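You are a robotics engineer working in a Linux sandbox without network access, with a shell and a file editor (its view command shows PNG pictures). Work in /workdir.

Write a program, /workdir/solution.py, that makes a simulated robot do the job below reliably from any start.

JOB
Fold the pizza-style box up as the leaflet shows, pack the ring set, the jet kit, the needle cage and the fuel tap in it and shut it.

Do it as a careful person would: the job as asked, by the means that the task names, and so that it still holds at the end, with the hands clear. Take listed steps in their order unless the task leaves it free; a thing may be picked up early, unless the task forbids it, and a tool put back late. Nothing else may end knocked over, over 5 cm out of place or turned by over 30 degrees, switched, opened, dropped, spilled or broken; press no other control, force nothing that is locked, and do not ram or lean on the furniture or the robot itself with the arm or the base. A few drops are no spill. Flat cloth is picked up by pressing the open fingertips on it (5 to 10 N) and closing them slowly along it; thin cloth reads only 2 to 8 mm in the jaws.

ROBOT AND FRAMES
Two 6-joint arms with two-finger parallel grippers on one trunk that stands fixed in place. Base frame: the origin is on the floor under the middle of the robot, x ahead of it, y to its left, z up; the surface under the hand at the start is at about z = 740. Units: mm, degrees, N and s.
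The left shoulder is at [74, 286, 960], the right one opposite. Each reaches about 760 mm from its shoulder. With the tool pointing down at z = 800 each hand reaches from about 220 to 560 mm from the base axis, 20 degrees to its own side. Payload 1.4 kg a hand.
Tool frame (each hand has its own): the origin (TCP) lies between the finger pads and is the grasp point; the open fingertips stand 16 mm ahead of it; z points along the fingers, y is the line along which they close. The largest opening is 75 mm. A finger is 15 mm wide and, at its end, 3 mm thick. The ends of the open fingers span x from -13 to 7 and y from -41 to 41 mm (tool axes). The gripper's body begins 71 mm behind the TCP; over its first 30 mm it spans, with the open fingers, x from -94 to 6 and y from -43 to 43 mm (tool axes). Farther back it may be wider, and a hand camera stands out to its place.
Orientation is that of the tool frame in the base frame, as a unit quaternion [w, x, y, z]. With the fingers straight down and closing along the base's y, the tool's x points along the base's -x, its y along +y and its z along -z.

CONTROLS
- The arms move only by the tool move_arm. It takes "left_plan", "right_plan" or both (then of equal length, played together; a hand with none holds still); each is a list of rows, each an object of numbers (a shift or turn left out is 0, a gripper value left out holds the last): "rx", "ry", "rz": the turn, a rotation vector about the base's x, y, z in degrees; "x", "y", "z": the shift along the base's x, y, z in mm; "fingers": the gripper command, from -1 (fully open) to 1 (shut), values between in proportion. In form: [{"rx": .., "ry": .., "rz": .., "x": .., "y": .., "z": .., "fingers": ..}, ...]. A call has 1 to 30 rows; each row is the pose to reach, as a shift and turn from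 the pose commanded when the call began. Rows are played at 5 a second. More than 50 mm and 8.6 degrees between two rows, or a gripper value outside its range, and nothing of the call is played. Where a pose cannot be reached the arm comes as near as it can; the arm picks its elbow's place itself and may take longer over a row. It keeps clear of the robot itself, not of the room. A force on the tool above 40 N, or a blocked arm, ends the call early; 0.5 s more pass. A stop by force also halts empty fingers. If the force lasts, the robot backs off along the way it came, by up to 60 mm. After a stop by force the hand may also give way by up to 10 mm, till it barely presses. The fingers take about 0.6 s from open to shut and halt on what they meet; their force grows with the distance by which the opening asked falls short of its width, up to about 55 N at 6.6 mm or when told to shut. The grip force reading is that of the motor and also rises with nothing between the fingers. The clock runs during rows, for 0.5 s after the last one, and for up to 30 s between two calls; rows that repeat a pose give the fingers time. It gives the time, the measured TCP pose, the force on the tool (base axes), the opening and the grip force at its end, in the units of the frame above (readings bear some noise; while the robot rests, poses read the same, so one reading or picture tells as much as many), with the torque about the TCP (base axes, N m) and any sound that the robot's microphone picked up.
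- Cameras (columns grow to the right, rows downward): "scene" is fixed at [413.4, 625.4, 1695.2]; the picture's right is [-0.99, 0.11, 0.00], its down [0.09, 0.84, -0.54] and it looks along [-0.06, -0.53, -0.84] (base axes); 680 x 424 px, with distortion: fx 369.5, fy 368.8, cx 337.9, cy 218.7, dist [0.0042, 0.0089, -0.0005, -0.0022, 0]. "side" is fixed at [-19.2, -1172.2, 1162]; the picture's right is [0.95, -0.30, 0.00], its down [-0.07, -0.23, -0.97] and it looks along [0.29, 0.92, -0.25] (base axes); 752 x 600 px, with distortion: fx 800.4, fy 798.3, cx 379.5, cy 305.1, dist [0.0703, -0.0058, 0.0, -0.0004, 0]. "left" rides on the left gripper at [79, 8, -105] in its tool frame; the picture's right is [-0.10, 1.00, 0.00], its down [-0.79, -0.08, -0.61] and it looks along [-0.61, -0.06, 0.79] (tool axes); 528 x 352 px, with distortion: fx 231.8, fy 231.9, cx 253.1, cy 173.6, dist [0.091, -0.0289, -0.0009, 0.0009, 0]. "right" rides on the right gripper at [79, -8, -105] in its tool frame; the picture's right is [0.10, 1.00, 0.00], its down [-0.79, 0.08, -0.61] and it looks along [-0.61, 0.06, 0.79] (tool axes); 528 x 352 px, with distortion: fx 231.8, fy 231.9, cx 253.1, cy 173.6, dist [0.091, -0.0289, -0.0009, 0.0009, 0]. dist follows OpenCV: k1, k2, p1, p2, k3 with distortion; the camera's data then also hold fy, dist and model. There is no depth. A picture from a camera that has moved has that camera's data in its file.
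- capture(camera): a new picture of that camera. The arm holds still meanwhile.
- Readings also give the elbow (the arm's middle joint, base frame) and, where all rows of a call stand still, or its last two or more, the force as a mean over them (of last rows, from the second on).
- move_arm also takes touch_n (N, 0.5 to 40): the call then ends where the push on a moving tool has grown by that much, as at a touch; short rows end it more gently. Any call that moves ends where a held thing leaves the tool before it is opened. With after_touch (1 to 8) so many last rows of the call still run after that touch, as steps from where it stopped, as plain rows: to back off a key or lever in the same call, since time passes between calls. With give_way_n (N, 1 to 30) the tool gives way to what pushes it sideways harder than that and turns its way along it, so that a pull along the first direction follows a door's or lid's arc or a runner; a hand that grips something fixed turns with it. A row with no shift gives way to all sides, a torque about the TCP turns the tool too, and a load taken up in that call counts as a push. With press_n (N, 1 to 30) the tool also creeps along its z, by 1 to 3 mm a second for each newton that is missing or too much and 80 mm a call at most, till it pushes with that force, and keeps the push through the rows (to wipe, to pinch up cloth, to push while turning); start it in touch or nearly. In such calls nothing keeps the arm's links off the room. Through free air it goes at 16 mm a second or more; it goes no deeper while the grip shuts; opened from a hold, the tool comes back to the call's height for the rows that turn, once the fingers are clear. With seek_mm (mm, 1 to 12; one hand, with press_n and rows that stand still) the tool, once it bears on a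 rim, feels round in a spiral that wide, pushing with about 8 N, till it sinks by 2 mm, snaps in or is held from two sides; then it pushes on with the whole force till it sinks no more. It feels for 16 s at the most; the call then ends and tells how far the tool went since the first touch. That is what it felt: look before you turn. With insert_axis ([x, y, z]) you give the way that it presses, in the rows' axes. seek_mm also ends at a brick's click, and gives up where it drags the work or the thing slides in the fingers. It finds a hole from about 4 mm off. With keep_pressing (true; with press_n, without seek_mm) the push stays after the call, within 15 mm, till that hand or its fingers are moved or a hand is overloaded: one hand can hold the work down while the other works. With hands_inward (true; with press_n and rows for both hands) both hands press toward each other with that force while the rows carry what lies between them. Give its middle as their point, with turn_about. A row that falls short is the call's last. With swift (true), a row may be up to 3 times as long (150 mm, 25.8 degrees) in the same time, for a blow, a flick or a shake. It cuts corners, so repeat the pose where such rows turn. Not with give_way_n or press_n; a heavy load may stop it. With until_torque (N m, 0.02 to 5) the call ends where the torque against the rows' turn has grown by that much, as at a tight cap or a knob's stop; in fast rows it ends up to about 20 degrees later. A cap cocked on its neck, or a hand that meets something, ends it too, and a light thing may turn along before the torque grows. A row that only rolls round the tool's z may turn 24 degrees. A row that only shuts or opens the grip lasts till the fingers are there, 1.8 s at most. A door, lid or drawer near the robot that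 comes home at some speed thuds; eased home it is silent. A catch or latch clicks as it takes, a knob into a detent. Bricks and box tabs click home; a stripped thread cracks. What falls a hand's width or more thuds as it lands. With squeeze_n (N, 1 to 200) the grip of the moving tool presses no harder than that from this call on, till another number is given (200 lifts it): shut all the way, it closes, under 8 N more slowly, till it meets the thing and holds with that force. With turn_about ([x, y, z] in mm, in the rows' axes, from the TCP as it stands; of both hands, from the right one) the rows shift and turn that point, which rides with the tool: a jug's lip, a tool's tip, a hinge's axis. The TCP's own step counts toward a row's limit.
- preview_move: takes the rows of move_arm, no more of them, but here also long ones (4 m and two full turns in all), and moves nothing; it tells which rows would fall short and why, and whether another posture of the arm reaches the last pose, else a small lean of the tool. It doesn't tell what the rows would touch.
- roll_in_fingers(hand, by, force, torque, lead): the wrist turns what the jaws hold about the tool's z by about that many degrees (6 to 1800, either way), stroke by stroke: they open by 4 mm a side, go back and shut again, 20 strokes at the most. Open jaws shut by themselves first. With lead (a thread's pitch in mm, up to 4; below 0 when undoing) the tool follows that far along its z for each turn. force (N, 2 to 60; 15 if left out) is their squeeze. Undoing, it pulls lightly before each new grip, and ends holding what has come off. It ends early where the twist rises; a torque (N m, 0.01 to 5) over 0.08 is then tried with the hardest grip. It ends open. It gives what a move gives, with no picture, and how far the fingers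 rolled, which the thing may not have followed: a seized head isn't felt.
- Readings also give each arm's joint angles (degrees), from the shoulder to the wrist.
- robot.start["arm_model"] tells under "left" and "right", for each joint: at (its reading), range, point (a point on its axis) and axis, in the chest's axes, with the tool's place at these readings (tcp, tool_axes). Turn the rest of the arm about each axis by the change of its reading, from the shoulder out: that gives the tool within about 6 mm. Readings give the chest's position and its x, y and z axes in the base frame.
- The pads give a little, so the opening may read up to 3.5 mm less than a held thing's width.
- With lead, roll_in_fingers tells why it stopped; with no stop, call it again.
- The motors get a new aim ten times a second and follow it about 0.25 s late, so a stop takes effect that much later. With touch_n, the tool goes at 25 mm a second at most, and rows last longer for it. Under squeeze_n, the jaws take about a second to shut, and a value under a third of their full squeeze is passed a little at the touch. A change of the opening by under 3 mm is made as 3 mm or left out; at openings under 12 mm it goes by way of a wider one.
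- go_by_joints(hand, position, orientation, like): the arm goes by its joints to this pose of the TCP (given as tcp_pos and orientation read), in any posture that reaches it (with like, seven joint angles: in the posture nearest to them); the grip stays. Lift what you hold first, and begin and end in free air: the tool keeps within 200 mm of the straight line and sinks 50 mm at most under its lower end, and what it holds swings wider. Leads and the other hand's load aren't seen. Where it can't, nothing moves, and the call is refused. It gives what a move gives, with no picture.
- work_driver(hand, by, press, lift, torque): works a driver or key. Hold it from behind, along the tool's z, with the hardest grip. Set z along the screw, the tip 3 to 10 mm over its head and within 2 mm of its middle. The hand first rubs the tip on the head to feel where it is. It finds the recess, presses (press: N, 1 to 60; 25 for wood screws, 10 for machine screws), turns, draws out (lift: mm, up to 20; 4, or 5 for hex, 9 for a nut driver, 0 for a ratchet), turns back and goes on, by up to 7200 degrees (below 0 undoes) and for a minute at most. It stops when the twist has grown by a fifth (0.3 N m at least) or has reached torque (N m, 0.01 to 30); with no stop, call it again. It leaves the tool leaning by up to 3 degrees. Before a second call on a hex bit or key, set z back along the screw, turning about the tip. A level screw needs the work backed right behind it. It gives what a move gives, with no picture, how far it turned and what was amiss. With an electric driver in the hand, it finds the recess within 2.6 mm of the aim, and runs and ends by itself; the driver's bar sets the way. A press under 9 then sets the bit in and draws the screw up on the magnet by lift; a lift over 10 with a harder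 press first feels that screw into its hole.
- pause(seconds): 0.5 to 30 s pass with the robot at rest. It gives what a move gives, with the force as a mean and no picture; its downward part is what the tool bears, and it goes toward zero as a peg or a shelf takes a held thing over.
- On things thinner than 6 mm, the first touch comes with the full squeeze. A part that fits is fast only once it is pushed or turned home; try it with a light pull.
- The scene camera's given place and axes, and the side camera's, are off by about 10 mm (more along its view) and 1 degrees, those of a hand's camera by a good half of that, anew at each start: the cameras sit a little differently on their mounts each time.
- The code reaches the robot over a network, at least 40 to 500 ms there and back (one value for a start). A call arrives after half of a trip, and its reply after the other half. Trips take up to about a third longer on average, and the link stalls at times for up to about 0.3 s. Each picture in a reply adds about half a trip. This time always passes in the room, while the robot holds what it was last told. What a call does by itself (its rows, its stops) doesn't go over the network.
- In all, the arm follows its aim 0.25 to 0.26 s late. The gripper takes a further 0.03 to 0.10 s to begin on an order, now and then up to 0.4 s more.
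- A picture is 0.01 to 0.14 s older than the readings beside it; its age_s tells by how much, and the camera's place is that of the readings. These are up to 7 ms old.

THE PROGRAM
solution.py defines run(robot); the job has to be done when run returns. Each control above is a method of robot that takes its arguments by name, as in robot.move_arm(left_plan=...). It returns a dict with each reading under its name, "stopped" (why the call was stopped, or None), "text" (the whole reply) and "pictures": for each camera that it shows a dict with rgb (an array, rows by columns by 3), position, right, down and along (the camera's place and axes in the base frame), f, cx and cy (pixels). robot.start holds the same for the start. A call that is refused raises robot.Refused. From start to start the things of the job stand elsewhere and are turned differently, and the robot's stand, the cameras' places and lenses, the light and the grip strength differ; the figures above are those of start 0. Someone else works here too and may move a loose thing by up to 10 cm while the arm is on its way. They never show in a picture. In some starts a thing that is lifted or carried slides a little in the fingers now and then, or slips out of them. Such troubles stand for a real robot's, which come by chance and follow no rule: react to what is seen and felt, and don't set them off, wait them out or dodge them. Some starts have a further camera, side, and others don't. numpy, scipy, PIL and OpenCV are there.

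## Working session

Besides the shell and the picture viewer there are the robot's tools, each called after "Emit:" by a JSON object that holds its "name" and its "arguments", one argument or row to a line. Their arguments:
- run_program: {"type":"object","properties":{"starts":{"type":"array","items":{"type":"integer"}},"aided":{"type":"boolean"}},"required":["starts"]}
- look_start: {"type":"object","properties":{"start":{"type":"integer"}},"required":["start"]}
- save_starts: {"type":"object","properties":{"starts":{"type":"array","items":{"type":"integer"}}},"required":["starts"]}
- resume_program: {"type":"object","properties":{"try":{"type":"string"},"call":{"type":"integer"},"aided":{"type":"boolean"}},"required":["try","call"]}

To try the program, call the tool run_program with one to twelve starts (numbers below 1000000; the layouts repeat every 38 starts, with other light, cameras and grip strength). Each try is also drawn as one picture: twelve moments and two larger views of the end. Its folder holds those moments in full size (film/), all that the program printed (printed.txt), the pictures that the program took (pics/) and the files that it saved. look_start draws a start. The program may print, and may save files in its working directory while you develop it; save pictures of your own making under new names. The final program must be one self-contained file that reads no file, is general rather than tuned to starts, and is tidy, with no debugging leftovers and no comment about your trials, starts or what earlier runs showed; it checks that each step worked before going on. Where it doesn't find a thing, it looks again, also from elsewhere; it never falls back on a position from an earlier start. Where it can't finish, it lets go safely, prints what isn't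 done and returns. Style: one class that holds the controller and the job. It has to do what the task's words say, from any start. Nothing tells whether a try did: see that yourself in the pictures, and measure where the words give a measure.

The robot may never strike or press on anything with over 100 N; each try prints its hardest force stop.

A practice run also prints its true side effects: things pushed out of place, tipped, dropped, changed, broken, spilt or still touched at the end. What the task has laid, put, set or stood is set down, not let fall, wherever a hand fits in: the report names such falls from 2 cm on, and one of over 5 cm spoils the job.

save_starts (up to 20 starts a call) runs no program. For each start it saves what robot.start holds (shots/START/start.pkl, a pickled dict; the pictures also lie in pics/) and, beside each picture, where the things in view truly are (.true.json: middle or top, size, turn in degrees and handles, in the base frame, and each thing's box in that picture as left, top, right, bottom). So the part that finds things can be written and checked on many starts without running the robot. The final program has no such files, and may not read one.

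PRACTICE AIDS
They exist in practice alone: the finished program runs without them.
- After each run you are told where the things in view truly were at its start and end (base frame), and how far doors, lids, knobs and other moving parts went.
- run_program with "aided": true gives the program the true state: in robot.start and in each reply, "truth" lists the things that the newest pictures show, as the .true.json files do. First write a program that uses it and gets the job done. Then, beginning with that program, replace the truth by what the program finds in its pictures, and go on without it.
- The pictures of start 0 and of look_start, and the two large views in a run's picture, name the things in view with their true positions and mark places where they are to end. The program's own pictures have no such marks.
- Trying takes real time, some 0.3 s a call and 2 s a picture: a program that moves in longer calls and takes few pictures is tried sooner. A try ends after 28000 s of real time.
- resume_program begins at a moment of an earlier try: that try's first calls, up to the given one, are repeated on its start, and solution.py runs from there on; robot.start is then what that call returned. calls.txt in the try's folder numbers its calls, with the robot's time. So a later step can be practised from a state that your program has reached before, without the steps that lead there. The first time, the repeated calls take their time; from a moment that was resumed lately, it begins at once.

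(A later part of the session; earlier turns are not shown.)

```bash
cd /workdir; cat src/a_model.py src/f_consts.py; cat solution.py; cat dev.py; cat build.sh
```

```text
"""Folds a pizza-style box from its flat blank, packs four small parts in it and shuts it.

Lengths are in mm, angles in degrees, forces in N. The box frame has its origin on the table under
the middle of the box's floor, X to the box's right, Y toward its lid and Z up.
"""
from itertools import product

import cv2
import numpy as np
from scipy.spatial.distance import cdist
from scipy.spatial.transform import Rotation


def vec(*values):
    return np.array(values, float)


def unit(v):
    return v / np.linalg.norm(v, axis=-1, keepdims=True)


def sin(a):
    return np.sin(np.radians(a))


def cos(a):
    return np.cos(np.radians(a))


def atan(y, x):
    return np.degrees(np.arctan2(y, x))


def rx(a):
    return np.array([[1, 0, 0], [0, cos(a), -sin(a)], [0, sin(a), cos(a)]])


def ry(a):
    return np.array([[cos(a), 0, sin(a)], [0, 1, 0], [-sin(a), 0, cos(a)]])


def rz(a):
    return np.array([[cos(a), -sin(a), 0], [sin(a), cos(a), 0], [0, 0, 1]])


def turn(v):
    """The matrix of a rotation vector."""
    return Rotation.from_rotvec(v, degrees=True).as_matrix()


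def turn_of(R):
    return Rotation.from_matrix(R).as_rotvec(degrees=True)


# ---------------------------------------------------------------- the robot

TABLE = 740.0
UP = vec(0, 0, 1)
DOWN = np.diag([-1.0, 1.0, -1.0])
HANDS = ("left", "right")
SIDE = {"left": 1, "right": -1}
OTHER = {"left": "right", "right": "left"}
UPPER_ARM, FOREARM, FOREARM_BEND, WRIST, TOOL = 264.0, 252.3, 13.77, 73.7, vec(44.4, 0, 166.6)
LIMITS = np.array([[-148, 173], [-88, 118], [2, 175], [-88, 88], [2, 178], [-118, 118]], float)
FRICTION = vec(0.38, 0.45, 0.85, 0.9, 0.77, 0.76)   # how far each joint trails its command, unloaded
SAG = vec(0, -0.12, -0.18, -0.12, 0, 0)
SLACK = vec(0.165, 0.08, 0, 0, 0, 0)                # how far each link trails its joint's reading
STIFFNESS = vec(62, 62, 62, 10, 10, 6)              # N m / rad
CROSSBAR = vec(-75, -420, 770), vec(170, 420, 835)
OPEN, TIP = 75.0, 16.3

# A finger in slices: tool z, least tool x, thickness. Its face at tool x = 6 is flat.
FINGER = np.array([(16.3, -4.6, 3), (10, -11, 4), (-4, -22, 6), (-20, -34, 11.5), (-40, -58, 20), (-62, -94, 24)])
HOUSING = np.array([[(-94, -45, -101), (6, 45, -71)], [(62, -30, -135), (102, 30, -95)], [(-76, -32, -175), (-12, 32, -101)],
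                    [(6, -15, -135), (62, 15, -105)]], float)
BALLS = np.array([(0, 0, 0, 12), (-15, 30, -45, 30), (-15, -30, -45, 30), (-62, 0, -80, 48), (-20, 0, -85, 45),
                  (85, 0, -112, 30), (35, 0, -125, 20), (-44, 0, -130, 38), (-44, 0, -167, 42)], float)


def forward(hand, q):
    """The tool's place and axes, and each joint's place and axis."""
    s = SIDE[hand]
    foot, R = vec(60, 300 * s, 960), rz(-s * q[0])
    shoulder, level = foot + 20 * R[:, 0], R[:, 1]
    elbow = shoulder + UPPER_ARM * (R @ ry(q[1]))[:, 2]
    wrist = elbow + FOREARM * (R @ ry(q[1] + q[2] - FOREARM_BEND))[:, 2]
    R = R @ ry(q[1] + q[2] + q[3])
    knuckle, across = wrist + WRIST * R[:, 2], -s * R[:, 0]
    R = R @ rx(s * (90 - q[4])) @ rz(-s * q[5])
    return (knuckle + R @ TOOL, R, np.array([foot, shoulder, elbow, wrist, knuckle, knuckle]),
            np.array([-s * UP, level, level, level, across, -s * R[:, 2]]))


def inverse(hand, p, R):
    """The joint angles for a tool pose, and the room that they leave to the joints' ends."""
    s = SIDE[hand]
    d = p - R @ TOOL - vec(60, 300 * s, 960)
    yaw = atan(d[1], d[0])
    M = rz(-yaw) @ R
    swing, pitch = -atan(M[1, 2], np.hypot(M[0, 2], M[2, 2])), atan(M[0, 2], M[2, 2]) % 360
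    M = (ry(pitch) @ rx(swing)).T @ M
    a, b = np.hypot(d[0], d[1]) - 20 - WRIST * sin(pitch), d[2] - WRIST * cos(pitch)
    bend = np.degrees(np.arccos(np.clip((a * a + b * b - UPPER_ARM ** 2 - FOREARM ** 2) / (2 * UPPER_ARM * FOREARM), -1, 1)))
    q2, q3 = atan(a, b) - atan(FOREARM * sin(bend), UPPER_ARM + FOREARM * cos(bend)), bend + FOREARM_BEND
    q = vec(-s * yaw, q2, q3, pitch - q2 - q3, 90 - s * swing, -s * atan(M[1, 0], M[0, 0]))
    stretch = (bend - 20) / 2 - max(0, np.hypot(a, b) - UPPER_ARM - FOREARM)
    return q, min((q - LIMITS[:, 0]).min(), (LIMITS[:, 1] - q).min(), stretch)


def hand_points(width):
    """Points on the hand's surface in the tool frame; the first eight are the fingertips' corners."""
    pts = [(x, s * (width / 2 + t), z) for z, least, thick in FINGER for s in (-1, 1)
           for x, t in ((6, 0), (6, thick), (least, 0), (least, min(thick, 8)))]
    return np.array(pts + [corner for block in HOUSING for corner in product(*block.T)])


def fingertip(R, way, width=0.0, finger=0, deep=False):
    """The corner of the fingertips (of finger -1 or 1; if deep, of their last 20 mm) that lies farthest along a way."""
    corners = hand_points(width)[{-1: slice(0, 4), 0: slice(0, 24 if deep else 8), 1: slice(4, 8)}[finger]]
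    reach = corners @ R.T @ way
    weight = np.exp(2 * (reach - reach.max()))
    return weight @ corners / weight.sum()


def balls(hand, q):
    """Centres and radii of balls that cover the hand and the forearm."""
    p, R, joints, _ = forward(hand, q)
    return np.vstack([BALLS[:, :3] @ R.T + p, np.linspace(joints[3], joints[2], 6)]), np.r_[BALLS[:, 3], [40] * 6]


def gap_between(a, b):
    return (np.linalg.norm(a[0][:, None] - b[0], axis=2) - a[1][:, None] - b[1]).min()


def box_distance(points, low, high):
    """Signed distance of points from an upright block."""
    d = np.maximum(low - points, points - high)
    return np.linalg.norm(np.maximum(d, 0), axis=-1) + np.minimum(d.max(-1), 0)


def hand_distance(points, width):
    """About how far points in the tool frame lie from the hand's surface."""
    x, y, z = points[:, 0], abs(points[:, 1]) - width / 2, points[:, 2]
    least, thick = (np.interp(-z, -FINGER[:, 0], FINGER[:, i]) for i in (1, 2))
    thick = thick - np.maximum(thick - 8, 0) * np.clip((6 - x) / (6 - least), 0, 1)
    fingers = np.max([x - 6, (least - x) * 0.7, -y, y - thick, z - TIP, -71 - z], 0)
    return np.minimum(fingers, box_distance(points[:, None], HOUSING[:, 0], HOUSING[:, 1]).min(1))


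# ---------------------------------------------------------------- the blank

def mirrored(outline):
    return [(-x, y) for x, y in outline[::-1]]


def symmetric(half):
    return half + mirrored(half)


CARD = 3.0
WALL = [(86.5, -88.3), (136, -88.3), (136, 88.3), (86.5, 88.3)]
FRONT_EAR = [(89.3, -88.3), (89.3, -146.7), (123, -146.7), (133.5, -128), (133.5, -88.3)]
BACK_EAR = [(89.3, 88.3), (133.5, 88.3), (133.5, 124), (123, 143), (89.3, 143)]
WING = [(82, 144), (91, 146.7), (100, 153), (110, 166), (122.5, 188), (122.5, 288.5), (82, 305)]
SLOT = [(29, -86.8), (66, -86.8), (66, -82.6), (29, -82.6)]
SLOTS = SLOT, mirrored(SLOT)
# name: the panel that it hangs on, the middle and the axis of its crease, its outline when flat
PANELS = {
    "floor": (None, (0, 0), (1, 0), symmetric([(86.5, -91.6), (86.5, 91.6)])),
    "left side": ("floor", (-86.5, 0), (0, 1), mirrored(WALL)),
    "right side": ("floor", (86.5, 0), (0, -1), WALL),
    "left front ear": ("left side", (-111.4, -88.3), (-1, 0), mirrored(FRONT_EAR)),
    "right front ear": ("right side", (111.4, -88.3), (-1, 0), FRONT_EAR),
    "left back ear": ("left side", (-111.4, 88.3), (1, 0), mirrored(BACK_EAR)),
    "right back ear": ("right side", (111.4, 88.3), (1, 0), BACK_EAR),
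    "front wall": ("floor", (0, -91.6), (-1, 0), symmetric([(88, -140.6), (88, -91.6)])),
    "wall top": ("front wall", (0, -140.6), (-1, 0), symmetric([(84, -147.4), (84, -140.6)])),
    "inner wall": ("wall top", (0, -147.4), (-1, 0),
                   symmetric([(30.5, -193), (32, -195.8), (63, -195.8), (64.5, -193), (81, -193), (84, -147.4)])),
    "back wall": ("floor", (0, 91.6), (1, 0), symmetric([(88, 91.6), (88, 140.5)])),
    "lid": ("back wall", (0, 140.5), (1, 0), symmetric([(82, 140.5), (82, 313)])),
    "left lid wing": ("lid", (-82, 238), (0, 1), mirrored(WING)),
    "right lid wing": ("lid", (82, 238), (0, -1), WING),
    "lid flap": ("lid", (0, 313), (1, 0), symmetric([(78, 313), (66, 352.5)])),
}
NAMES = list(PANELS)
CREASES = NAMES[1:]
OUTLINES = [np.array(panel[3], float) for panel in PANELS.values()]
LOW = np.array([(*outline.min(0), 0) for outline in OUTLINES])
HIGH = np.array([(*outline.max(0), CARD) for outline in OUTLINES])


def frames(angles):
    """Each panel's axes and shift in the box frame, for these angles of the creases."""
    axes, shifts = [np.eye(3)], [np.zeros(3)]
    for name, R in zip(CREASES, turn([vec(*PANELS[name][2], 0) * angles.get(name, 0) for name in CREASES])):
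        c, i = vec(*PANELS[name][1], CARD / 2), NAMES.index(PANELS[name][0])
        axes.append(axes[i] @ R)
        shifts.append(shifts[i] + axes[i] @ (c - R @ c))
    return np.array(axes), np.array(shifts)


def crease(name, angles):
    """A crease's middle, its axis, the way that its panel lies when flat and the way that it rises."""
    parent, middle, axis, _ = PANELS[name]
    R, shift = (part[NAMES.index(parent)] for part in frames(angles))
    along, up = R @ vec(*axis, 0), R[:, 2]
    return R @ vec(*middle, CARD / 2) + shift, along, np.cross(up, along), up


def lineage(name):
    return [name] + lineage(PANELS[name][0]) if name in CREASES else []


CARRIED_BY = np.array([[c in lineage(name) for c in CREASES] for name in NAMES])


# Per panel: its length, how far within its edge it is pushed, the places along the crease, the force per degree of spring.
SWEEP = {**dict.fromkeys(("left side", "right side"), (49.5, 12, (-60, -30, 0, 30, 60), 0.08)),
         **dict.fromkeys(("left front ear", "right front ear", "left back ear", "right back ear"), (56, 18, (0,), 0.02)),
         **dict.fromkeys(("left lid wing", "right lid wing"), (40.5, 11, (-30, 0, 30), 0.08)), "lid flap": (39.5, 11, (-35, 0, 35), 0.08)}
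EDGE_PUSH, HOLD = 4.0, 15.0
# Per panel: its length from the crease, and the places along the crease where its edge may be taken.
STRADDLE = {**dict.fromkeys(("left side", "right side"), (49.5, (-60, -30, 0, 30, 60))), "wall top": (52.4, (0,)),
            **dict.fromkeys(("left lid wing", "right lid wing"), (40.5, (-30, 0, 30))), "lid flap": (39.5, (-35, 0, 35))}
import sys; sys.path.insert(0,'/workdir')
from dev import *
def run(robot):
    s=Dev(robot); s.leaflet=(vec(575,220,740) if s.tbox()[0]==380 else vec(750,160,740)),rz(-7)@ry(36),(vec(0,-210,0),vec(150,210,330))
    s.first(); s.mark('cal')
    for n in ('right side','lid flap','right lid wing','left side','wall top'):
        try: s.lift_edge(n,10,2)
        except Unfinished as e: log(e)
from sol import *
import sol,pickle,time,json
np.set_printoptions(precision=1,suppress=True,linewidth=200)
SH={'left side':'LS','right side':'RS','left front ear':'LFE','right front ear':'RFE','left back ear':'LBE','right back ear':'RBE','front wall':'FW','wall top':'WT','inner wall':'IW','back wall':'BW','lid':'LID','left lid wing':'LW','right lid wing':'RW','lid flap':'FL'}
def log(*a):
    with open('log.txt','a') as f: print(' '.join(' '.join(map(str,a)).split()).replace('[ ','['),file=f)
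class Spy:
    def __init__(s,r): s.r=r; s.n=0; s.start=r.start; s.Refused=r.Refused; s.truth={}; s.take(r.start)
    def take(s,rep):
        s.now={t['name']:t for t in rep.get('truth',[])}; s.truth.update(s.now); return rep
    def __getattr__(s,k):
        def f(**kw):
            s.n+=1; return s.take(getattr(s.r,k)(**kw))
        return f
def outline(s,name,pic,sc=2):
    im=cv2.resize(pic['rgb'],None,fx=sc,fy=sc,interpolation=cv2.INTER_CUBIC); R,c,_=s.camera(name,pic); A,S=s.panels()
    for P,Rp,t in zip(OUTLINES,A,S):
        Q=np.vstack([np.linspace(a,b,max(2,int(np.linalg.norm(a-b)/2))) for a,b in zip(P,np.roll(P,-1,0))])
        X=np.c_[Q,np.full(len(Q),3.*(((c-t)@Rp)[2]>1.5))]@Rp.T+t; vis=cast(A,S,c,X)[1]>.985
        for u in project(pic,X[vis&(((X-c)@R)[:,2]>20)],R,c).clip(-999,2000): cv2.circle(im,tuple(int(v) for v in ((u+.5)*sc-.5)*16),8,(255,0,0),-1,cv2.LINE_AA,4)
    return im[...,::-1]
class Dev(BoxPacker):
    aid=True
    def __init__(s,robot):
        super().__init__(Spy(robot)); s.old={}; log('start',time.strftime('%H:%M:%S'))
    def tang(s,t=None):
        t=s.robot.truth if t is None else t; return {k:t['pizza-style box '+k]['now'] for k in SH if 'pizza-style box '+k in t}
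    def tbox(s):
        b=s.robot.truth.get('pizza-style box'); return b and vec(*b['centre'][:2],b['yaw'])
    def usetruth(s):
        s.state[PLACE]=s.tbox(); s.cov[PLACE]=0; s.cov[:,PLACE]=0; s.cov[PLACE,PLACE]=.5
        for k,v in s.tang(s.robot.now).items(): s.expect(k,v,.5)
    def status(s):
        b=s.robot.truth.get('pizza-style box'); t=s.tang(); ch={k:v for k,v in t.items() if abs(v-s.old.get(k,0))>1.4}; s.old.update(ch)
        return (f"| {b['centre'][0]:.0f} {b['centre'][1]:.0f} {b['yaw']:.0f} {'t%d'%b['tilt'] if b['tilt'] else ''} " if b else '')+' '.join(f'{SH[k]}={v:.0f}' for k,v in ch.items())
    def play(s,paths,*a,**k):
        import inspect
        tag=next((f.function for f in inspect.stack(0)[1:] if f.function not in('follow','go','play')),'')
        ok=super().play(paths,*a,**k); L=s.reply; msg=f"{s.robot.n} {L['t']:.0f}s {tag}"; B=s.box()[1]
        for h in paths:
            p,R=s.pose(h); g,G=s.pose(h,s.aim[h]); msg+=f" {h[0]}:{p.round()} e{p-g} a{turn_of(R@G.T).round()} F{(vec(*L[h+'_force'])@B).round()} w{L[h+'_width']:.0f}/{L[h+'_finger_force']:.0f}".replace('. ',' ').replace('.]',']').replace('-0 ','0 ').replace('-0]','0]')
        extra=[l[:170] for l in L['text'].split('\n') if not l.startswith(('t:','left_','right_','chest','left joints allow','right joints allow','stops so far'))]
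        log(msg,s.status(),extra or ''); return ok
    chunk=30; sq=8; p1=9; p2=17; under=3.5; da=6
    def note(s,*a): a[0]!='top' and log('  ',*a)
    def look(s,name,pic=None,**k):
        pic=pic or s.capture(name); keep=s.dump()
        pickle.dump(dict(name=name,pic=pic,me=keep,reply={k:v for k,v in s.reply.items() if k not in('pictures','truth')},box=s.tbox(),ang=s.tang(s.robot.now),truth=s.robot.now),open(f'look{s.robot.n:03d}.pkl','wb'))
        if s.aid: s.usetruth()
        before=s.pose(name)[0] if name in HANDS else s.state[PLACE]
        r=super().look(name,pic,**k); t=s.tang(s.robot.now)
        log(s.robot.n,' look',name,f'{r[0].sum()}/{r[1].sum()}','d',(s.pose(name)[0] if name in HANDS else s.state[PLACE])-before,*(['boxerr',s.state[PLACE]-s.tbox()] if s.tbox() is not None else ['box',s.state[PLACE]]),*[f'{SH[k]}={s.angles()[k]:.0f}({v:.0f})' for k,v in t.items() if abs(v-s.angles()[k])>2.5],s.status())
        cv2.imwrite(f'look{s.robot.n:03d}.jpg',outline(s,name,pic)); return r
    def choose(s,options,what):
        o=super().choose(options,what); log('  choose',what,len(options),round(max(x[0] for x in options),1),*[np.round(x[0]) if isinstance(x,tuple) and np.ndim(x[0])==1 else round(x) if isinstance(x,float) else x for x in o if isinstance(x,(str,float,int)) or isinstance(x,tuple) and np.ndim(x[0])==1]); return o
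    def team(s,options,*a):
        log('  strokes',[sum(o[1]==h for o in options) for h in HANDS]); return super().team(options,*a)
    def dump(s):
        import copy; return copy.deepcopy({k:v for k,v in s.__dict__.items() if k not in('robot','reply')})
    def mark(s,name):
        pickle.dump((s.dump(),s.robot.n,s.robot.truth,{k:v for k,v in s.reply.items() if k not in('pictures','truth')}),open(f'{name}.pkl','wb')); log('MARK',name,'call',s.robot.n,time.strftime('%H:%M:%S'))
    def restore(s,f):
        d,s.robot.n,t,s.reply=pickle.load(open('/workdir/runs/'+f+'.pkl','rb')); s.__dict__.update(d); s.robot.truth={**t,**s.robot.truth}
    def first(s):
        s.usetruth()
        for h in HANDS:
            p=vec(-10,30*SIDE[h],115); R=next(s.leanings(h,p,(15,),(0,)))[0]
            s.travel(h,s.nearest(h,p,R)); log('cal',s.calibrate(h),s.mount[h][1])
    def relook(s,f):
        d=pickle.load(open('/workdir/runs/'+f+'.pkl','rb')); s.__dict__.update(d['me']); s.reply=d['reply']; s.robot.n=int(f[-3:]); s.robot.truth={**d['truth'],**s.robot.truth}; s.robot.now=d['truth']; s.look(d['name'],d['pic'])
#!/bin/bash
cd /workdir/src; cat a_model.py f_consts.py b_vision.py c_control.py d_look.py e_fold.py $(ls g_*.py h_*.py i_*.py j_*.py 2>/dev/null) > ../sol.py
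```

```bash
cd /workdir; cat src/b_vision.py src/c_control.py
```

```text
# ---------------------------------------------------------------- pictures

CAMERA_AXES = {h: turn(turn_of(np.array([[-0.098 * s, 0.995, 0], [-0.786, -0.077 * s, -0.613], [-0.61, -0.06 * s, 0.79]]).T))
               for h, s in SIDE.items()}
FINGER_OUTLINE = np.array([(6, 23, -48.5), (6, 20, -40), (6, 15.8, -30.4), (6, 10.7, -18.3), (6, 7.8, -11), (6, 6.1, -3.2),
                           (6, 3, 15.5), (6, 0, 16.3), (-4.6, 0, 16.3), (-11, 0, 10.2), (-22, 0, -3.8), (-33, 0, -22)])


def project(pic, points, R, c):
    """Pixels of points for a camera with the axes R at c."""
    local = (points - c) @ R
    x, y = (local[..., i] / np.maximum(local[..., 2], 1e-3) for i in (0, 1))
    k1, k2, p1, p2, _ = pic["dist"]
    r2 = np.minimum(x * x + y * y, 2.6)
    g = 1 + k1 * r2 + k2 * r2 * r2
    return np.stack([(x * g + 2 * p1 * x * y + p2 * (r2 + 2 * x * x)) * pic["f"] + pic["cx"],
                     (y * g + p1 * (r2 + 2 * y * y) + 2 * p2 * x * y) * pic["fy"] + pic["cy"]], -1)


def sample(image, pixels):
    flat = pixels.reshape(len(pixels), -1, 2).astype(np.float32)
    values = cv2.remap(image, flat[..., 0], flat[..., 1], cv2.INTER_LINEAR, borderMode=cv2.BORDER_REPLICATE)
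    return values.reshape(*pixels.shape[:-1], *image.shape[2:])


def peaks(values, at, span):
    """Place and height of each row's best peak, with a liking for the middle."""
    rows, best = np.arange(len(values)), np.argmax(values * np.exp(-0.5 * (at / span) ** 2), 1)
    j = np.clip(best, 1, len(at) - 2)
    a, b, c = values[rows, j - 1], values[rows, j], values[rows, j + 1]
    shift = np.clip(0.5 * (a - c) / np.minimum(a - 2 * b + c, -1e-6), -1, 1)
    return at[j] + (at[1] - at[0]) * shift, np.where((j == best) & (b >= a) & (b >= c), b, 0)


def inside(outline, points):
    a, b = np.asarray(outline, float), np.roll(outline, -1, 0)
    x, y = points[:, :1], points[:, 1:2]
    with np.errstate(all="ignore"):
        crossed = x < a[:, 0] + (y - a[:, 1]) * (b[:, 0] - a[:, 0]) / (b[:, 1] - a[:, 1])
    return (((a[:, 1] > y) != (b[:, 1] > y)) & crossed).sum(1) % 2 == 1


def cast(axes, shifts, c, points):
    """The first panel (or -1) on each ray from c, and its distance as a share of the point's."""
    share, hit = np.full(len(points), np.inf), np.full(len(points), -1)
    for i, (R, shift) in enumerate(zip(axes, shifts)):
        eye, ray = (c - shift) @ R, (points - c) @ R
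        with np.errstate(all="ignore"):
            s = (CARD * (eye[2] > CARD / 2) - eye[2]) / ray[:, 2]
            at = eye[:2] + ray[:, :2] * s[:, None]
            near = np.flatnonzero((s > 0) & (s < share) & (at > LOW[i, :2]).all(1) & (at < HIGH[i, :2]).all(1))
        near = near[inside(OUTLINES[i], at[near])]
        for slot in SLOTS if i == 0 else ():
            near = near[~inside(slot, at[near])]
        share[near], hit[near] = s[near], i
    return hit, share


def edge_samples():
    """Points along the blank's cut edges and creases: panel, place, direction, whether on a crease."""
    rows = []
    for i, outline in [*enumerate(OUTLINES), *((0, np.array(slot[::-1], float)) for slot in SLOTS)]:
        for a, b in zip(outline, np.roll(outline, -1, 0)):
            length = np.linalg.norm(b - a)
            n = int((length - 2) / 5)
            rows += [(i, *(a + unit(b - a) * (1.5 + (k + 0.5) / n * (length - 3))), *unit(b - a), 0) for k in range(n)]
    for name in CREASES:
        _, middle, axis, outline = PANELS[name]
        ends = [(vec(*p) - middle) @ axis for p in outline if abs((vec(*p) - middle) @ (-axis[1], axis[0])) < 0.1]
        if name not in ("wall top", "inner wall"):
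            rows += [(NAMES.index(name), *(middle + vec(*axis) * s), *axis, 1) for s in np.arange(min(ends) + 7, max(ends) - 6, 9)]
    rows = np.array(rows)
    return rows[:, 0].astype(int), rows[:, 1:3], rows[:, 3:5], rows[:, 5] > 0


EDGE_PANEL, EDGE_AT, EDGE_WAY, EDGE_IS_CREASE = edge_samples()


def camera_mount(pic, hand, width):
    """A hand camera's axes and place in the tool frame, from the fingers' outline, and the share that fits."""
    light = cv2.GaussianBlur(np.log(pic["rgb"].astype(np.float32).max(2) + 20), (0, 0), 0.7)
    rows = []
    for s in (-1, 1):
        outline = FINGER_OUTLINE[2:-1] * (1, s, 1) + (0, s * width / 2, 0)
        for a, b in zip(outline, outline[1:]):
            n = max(3, int(np.linalg.norm(b - a) / 2))
            rows += [(*(a + (b - a) * (k + 0.5) / n), *unit(b - a), s) for k in range(n)]
    points, ways, signs = np.split(np.array(rows), [3, 6], 1)

    def pose(x):
        return turn(x[3:]) @ CAMERA_AXES[hand], vec(79, 8 * SIDE[hand], -105) + x[:3]

    def seen(x):
        u = project(pic, points, *pose(x))
        return u, unit(project(pic, points + ways, *pose(x)) - u)[:, ::-1] * (-1, 1) * signs

    grid = [np.r_[CAMERA_AXES[hand] @ d, 0, 0, 0] for d in product(*[np.arange(-12, 13, step) for step in (1.5, 1.5, 4)])]
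    u, normal = np.array([project(pic, points, *pose(x)) for x in grid]), seen(np.zeros(6))[1]
    x = grid[np.argmax(np.minimum(sample(light, u + 2 * normal) - sample(light, u - 2 * normal), 0.4).sum(1))]
    prior = np.diag(vec(6, 6, 6, 0.3, 0.3, 0.3) ** -2)
    for span in (4, 3, 2):
        (u, normal), at = seen(x), np.arange(-span - 1, span + 1.1, 0.5)
        profile = np.exp(sample(light, u[:, None] + normal[:, None] * at[:, None]))
        offset, height = peaks(profile[:, 4:] - profile[:, :-4], at[2:-2], span)
        found = u + normal * offset[:, None]
        for _ in range(3):
            miss, *nudged = (((project(pic, points, *pose(x + e)) - found) * normal).sum(1)[height > 6]
                             for e in np.vstack([np.zeros(6), np.eye(6) * 0.05]))
            J, weight = (np.array(nudged) - miss).T / 0.05, 2 / (1 + (miss / 0.7) ** 2)
            x = x - np.linalg.solve(J.T @ (J * weight[:, None]) + prior, J.T @ (weight * miss) + prior @ x)
    return pose(x), (abs(miss) < 0.8).sum() / len(points)


def own_hand_mask(pic, mount, width):
    """Where a hand camera sees its own fingers and gripper."""
    mask = np.zeros(pic["rgb"].shape[:2], np.uint8)
    shapes = [np.vstack([(6, 24, -70), FINGER_OUTLINE, (-58, 0, -40), (6, 0, -70)]) * (1, s, 1) + (0, s * width / 2, 0) for s in (-1, 1)]
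    shapes.append(np.array([(6, s * y, z) for s in (-1, 1) for y, z in ((66, -66), (66, -85), (60, -100))[::s]]))
    for shape in shapes:
        cv2.fillPoly(mask, [project(pic, shape, *mount).astype(np.int32)], 1)
    mask[315:, 60:470] = 1
    return cv2.dilate(mask, np.ones((7, 7), np.uint8))


# ---------------------------------------------------------------- the controller and the job

# What is estimated: the box's pose, each arm's joint and place errors, the fixed cameras' errors, the creases' angles.
BOX, PLACE = np.arange(6), np.array([0, 1, 5])
ERRORS = {"left": np.arange(6, 15), "right": np.arange(15, 24), "scene": np.arange(24, 30), "side": np.arange(30, 36)}
ANGLE = {name: 36 + i for i, name in enumerate(CREASES)}
DOUBT = np.r_[30, 30, 0.3, 0.05, 0.05, 8, np.tile([1.2, 1.5, 1.5, 2.5, 2.5, 2.5, 2, 2, 2], 2),
              np.tile([10, 10, 10, 1, 1, 1], 2), np.full(len(CREASES), 0.2)]


class Unfinished(Exception):
    """A step of the job could not be done."""


class BoxPacker:
    def __init__(self, robot):
        self.robot, self.reply = robot, robot.start
        self.state, self.cov = np.zeros(len(DOUBT)), np.diag(DOUBT ** 2)
        self.state[2] = TABLE
        self.mount = {h: (CAMERA_AXES[h], vec(79, 8 * SIDE[h], -105)) for h in HANDS}
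        self.sent = {h: self.reading(h) for h in HANDS}     # the pose last commanded
        self.aim = {h: self.joints(h) for h in HANDS}       # the joint readings last aimed at
        self.way = {h: np.zeros(6) for h in HANDS}          # the way each joint last went
        self.load = {h: np.zeros(6) for h in HANDS}         # the push last asked for, and its place in the tool frame
        self.adrift = dict.fromkeys(HANDS, 0.0)             # the variance that a stop has left in the commanded joints
        self.holder = None
        self.leaflet = None
        self.parts = []

    # ------------------------------------------------------------ where things are

    def reading(self, hand):
        w, x, y, z = self.reply[hand + "_orientation"]
        return vec(*self.reply[hand + "_tcp_pos"]), Rotation.from_quat([x, y, z, w]).as_matrix()

    def joints(self, hand):
        return inverse(hand, *self.reading(hand))[0]

    def width(self, hand):
        return self.reply[hand + "_width"]

    def box(self):
        return self.state[:3].copy(), rz(self.state[5]) @ ry(self.state[4]) @ rx(self.state[3])

    def angles(self):
        return {name: self.state[i] for name, i in ANGLE.items()}

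    def arm(self, hand, q=None):
        """Like forward, but where the arm truly is when its joints read q."""
        error = self.state[ERRORS[hand]]
        p, R, places, axes = forward(hand, (self.joints(hand) - SLACK * self.way[hand] if q is None else q) + error[:6])
        return p + error[6:], R, places + error[6:], axes

    def pose(self, hand, q=None):
        """The tool's true pose in the box frame."""
        (origin, axes), (p, R) = self.box(), self.arm(hand, q)[:2]
        return (p - origin) @ axes, axes.T @ R

    def solve(self, hand, p, R):
        """The joint readings for a true pose in the box frame, and their room."""
        (origin, axes), error = self.box(), self.state[ERRORS[hand]]
        q = inverse(hand, origin + axes @ p - error[6:], axes @ R)
        return q[0] - error[:6], q[1]

    def doubt(self, indices, spread):
        self.cov[indices, indices] += np.square(spread)

    def expect(self, name, angle, spread):
        """Forgets what was known about a crease's angle."""
        i = ANGLE[name]
        self.state[i], self.cov[i], self.cov[:, i] = angle, 0, 0
        self.cov[i, i] = spread ** 2

    # ------------------------------------------------------------ moving

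    def give(self, hand, q, load):
        """How far the joints yield to a push (box frame) at a place on the tool."""
        p, R, places, axes = forward(hand, q)
        return np.degrees(np.cross(axes, p + R @ load[3:] - places) @ (self.box()[1] @ load[:3]) / 1000 / STIFFNESS)

    def commands(self, hand, path, loads, rows):
        """The poses to command so that the soft joints, with their friction and the load, follow a path."""
        poses, last, way = [], self.joints(hand) - SLACK * self.way[hand], np.zeros(6)
        for i in range(rows):
            q, load = path[min(i, len(path) - 1)], loads[min(i, len(loads) - 1)]
            moves = abs(q - last) > 0.05
            way, last = np.where(moves, np.sign(q - last), way), np.where(moves, q, last)
            places, give = forward(hand, q)[2], self.give(hand, q, load)
            burden = 0.022 * np.linalg.norm((places[3] + places[4] - 2 * places[1])[:2]) / 2 - give[1]
            command = q + SAG + (FRICTION + SLACK + vec(0, 0.1, 0, 0, 0, 0) * abs(burden)) * way + give
            poses.append(forward(hand, np.clip(command, LIMITS[:, 0] + 0.5, LIMITS[:, 1] - 0.5))[:2])
        self.aim[hand], self.load[hand], self.way[hand] = q, load, np.where(way != 0, way, self.way[hand])
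        return poses

    def play(self, paths, widths={}, loads={}, rest=1, free=False, **options):
        """Plays paths of joint readings with their openings and loads; False if the robot cut them short."""
        rows, start = max(map(len, paths.values())) + rest, {h: self.joints(h) for h in paths}
        poses = {h: [self.sent[h]] + self.commands(h, path, np.atleast_2d(loads.get(h, self.load[h])), rows)
                 for h, path in paths.items()}
        steps = []
        for i in range(rows):
            moves = {h: (*P[i], P[i + 1][0] - P[i][0], turn_of(P[i + 1][1] @ P[i][1].T)) for h, P in poses.items()}
            n = 1 + int(max(max(np.linalg.norm(shift) / 49, np.linalg.norm(rot) / 8.5) for _, _, shift, rot in moves.values()))
            steps += [(i, {h: (p + shift * k / n, turn(rot * k / n) @ R) for h, (p, R, shift, rot) in moves.items()})
                      for k in range(1, n + 1)]
        whole = True
        while steps and whole:
            part, steps, plans = steps[:30], steps[30:], {}
            for h in paths:
                (p0, R0), plans[h + "_plan"] = self.sent[h], []
                for i, step in part:
                    row = dict(zip(("x", "y", "z", "rx", "ry", "rz"), np.r_[step[h][0] - p0, turn_of(step[h][1] @ R0.T)].tolist()))
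                    if widths.get(h) is not None:
                        row["fingers"] = float(np.clip(1 - 2 * np.take(widths[h], i, mode="clip") / OPEN, -1, 1))
                    plans[h + "_plan"].append(row)
                self.sent[h] = part[-1][1][h]
            self.reply = self.robot.move_arm(**plans, **options)
            for h in HANDS:
                if self.reply["stopped"] or any(key.startswith(h + " hand out of reach") for key in self.reply):
                    self.sent[h], self.aim[h], self.adrift[h], whole = self.reading(h), self.joints(h), 4.0, False
                    self.load[h] = np.zeros(6)
        for h in paths:
            moved = np.minimum(abs(self.joints(h) - start[h]), 30)
            self.doubt(ERRORS[h][:6], np.sqrt(0.003 * moved + 0.0001 * moved ** 2) + np.minimum(moved, 0.3) * vec(2, 2, 2, 4, 4, 4) / 10)
            if free and whole and rest and self.adrift[h] > 0.01:
                gain = self.adrift[h] / (self.adrift[h] + 0.05 + 0.1 * (moved.max() > 12))
                short = (self.aim[h] + SLACK * self.way[h] - self.joints(h)) * (moved > 0.1)
                self.sent[h] = forward(h, inverse(h, *self.sent[h])[0] - gain * short)[:2]
                self.adrift[h] *= 1 - gain
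        return whole

    def follow(self, hand, poses, width=None, load=None, **options):
        """Moves one hand through poses in the box frame."""
        return self.play({hand: [self.solve(hand, *pose)[0] for pose in poses]}, {hand: width},
                         {} if load is None else {hand: load}, **options)

    def line(self, start, end, step=30):
        (p0, R0), (p, R) = start, end
        rot = turn_of(R @ R0.T)
        n = 1 + int(max(np.linalg.norm(p - p0), 5 * np.linalg.norm(rot)) / step)
        return [(p0 + (p - p0) * k / n, turn(rot * k / n) @ R0) for k in range(1, n + 1)]

    def go(self, hand, p, R, width=None, load=None, step=30, **options):
        return self.follow(hand, self.line(self.pose(hand, self.aim[hand]), (p, R), step), width, load, **options)

    def nearest(self, hand, p, R):
        """Joint readings that put the tool at p, leaning it outward from R as far as that needs."""
        q = self.solve(hand, p, R)[0]
        level = self.box()[1].T @ forward(hand, q)[3][1]
        tries = [self.solve(hand, p, turn(-level * lean) @ R) for lean in range(0, 61, 4)]
        return next((q for q, room in tries if room > 2), max(tries, key=lambda t: t[1])[0])

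    # ------------------------------------------------------------ keeping clear

    def obstacles(self, angles={}, touched=()):
        """The raised panels, with these angles changed: axes, shifts, bounds, rim points, and which may be touched."""
        axes, shifts = frames({**self.angles(), **angles})
        rims = np.einsum("nij,nj->ni", axes[EDGE_PANEL], np.c_[EDGE_AT, np.full(len(EDGE_AT), CARD / 2)]) + shifts[EDGE_PANEL]
        raised, touched = np.isin(range(len(NAMES)), EDGE_PANEL[rims[:, 2] > 6]), np.isin(NAMES, touched)
        return (axes[raised], shifts[raised], LOW[raised], HIGH[raised], touched[raised],
                rims[raised[EDGE_PANEL]], touched[EDGE_PANEL][raised[EDGE_PANEL]])

    def clearance(self, hand, q, width, obstacles):
        """The room round a hand to the table, the box and what stands near; the fingers' ends need less."""
        (origin, box), (p, R) = self.box(), self.pose(hand, q)
        axes, shifts, low, high, touched, rims, rim_touched = obstacles
        own = hand_points(width)
        points, rims = own @ R.T + p, (rims - p) @ R
        room = (points[8:, 2] + np.interp(own[8:, 2], (-20, 10), (0, 12))).min()
        if len(rims):
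            gaps = box_distance(np.einsum("pni,pij->pnj", points - shifts[:, None], axes), low[:, None], high[:, None])
            for gap, z, touch in ((gaps, own[:, 2], touched[:, None]), (hand_distance(rims, width) - CARD / 2, rims[:, 2], rim_touched)):
                room = min(room, (gap + np.where(touch, np.interp(z, (-45, -15), (3, 25)), np.interp(z, (-30, 10), (-4, 0)))).min())
        centres, radii = balls(hand, q)
        room = min(room, (box_distance(centres, *CROSSBAR) - radii).min() - 12)
        if self.leaflet is not None:
            foot, leaning, size = self.leaflet
            room = min(room, (box_distance((centres - foot) @ leaning, *size) - radii).min() - 5)
        return room

    def rate(self, hand, poses, widths, obstacles):
        """How well a hand can take these poses: the least of its margins, counted up to what is ample, and its joints."""
        path, worst = [], 12
        for pose in poses:
            q, room = self.solve(hand, *pose)
            path.append(q)
            worst = min(worst, room * 1.5 - 3)
            if worst <= 0:
                return worst, path
        for i, q in enumerate(path):
            worst = worst > 0 and min(worst, self.clearance(hand, q, np.take(widths, i, mode="clip"), obstacles[min(i, len(obstacles) - 1)]))
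        return worst, path

    def route(self, hand, goal, height):
        """Joint path up to a height, across and down to the goal."""
        ends = []
        for q in (self.aim[hand], goal):
            p, R = self.pose(hand, q)
            n = int(np.ceil(max(0, height - p[2]) / 35))
            ends.append([q] + [self.nearest(hand, p + UP * (height - p[2]) * k / n, R) for k in range(1, n + 1)])
        a, b = ends[0][-1], ends[1][-1]
        (p0, R0), (p1, R1) = forward(hand, a)[:2], forward(hand, b)[:2]
        n = 1 + int(max(np.linalg.norm(p1 - p0) / 42, np.linalg.norm(turn_of(R1 @ R0.T)) / 7.5, abs(b - a).max() / 8))
        across = list(np.linspace(a, b, n + 1)[1:])
        return ends[0][1:] + across + ends[1][-2::-1], across[:-1]

    def park(self, hand):
        origin, axes = self.box()
        place = vec(300, 400 * SIDE[hand], TABLE + 190)
        self.travel(hand, self.nearest(hand, (place - origin) @ axes, axes.T @ ry(-15) @ DOWN), rest=0, alone=True)

    def travel(self, hand, goal, width=None, rest=2, alone=False, later=()):
        """Brings a hand to these joint readings over everything in the way, first parking the other hand if it is near."""
        if self.holder == hand:
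            self.holder = None
        other, opening = OTHER[hand], self.width(hand) if width is None else width
        near = np.linalg.norm(self.pose(hand, goal)[0] - self.pose(hand)[0]) < 80 and abs(goal - self.aim[hand]).max() < 30
        best, obstacles = None, self.obstacles()
        for height in (0,) * bool(near) + (85, 120, 170, 230, 290):
            path, across = self.route(hand, goal, height)
            room = min([25] + [self.clearance(hand, q, max(opening, self.width(hand)), obstacles) for q in across])
            if best is None or room > best[0]:
                best = room, path
            if room > 10:
                break
        path = best[1]
        if not alone and self.holder is None and min(gap_between(balls(hand, q), balls(other, self.aim[other])) for q in [*path, *later]) < 45:
            self.park(other)
        widths = None if width is None else [self.width(hand)] * min(2, len(path) - 1) + [width]
        return self.play({hand: path}, {hand: widths}, {hand: np.zeros(6)}, rest=rest, free=True)
```

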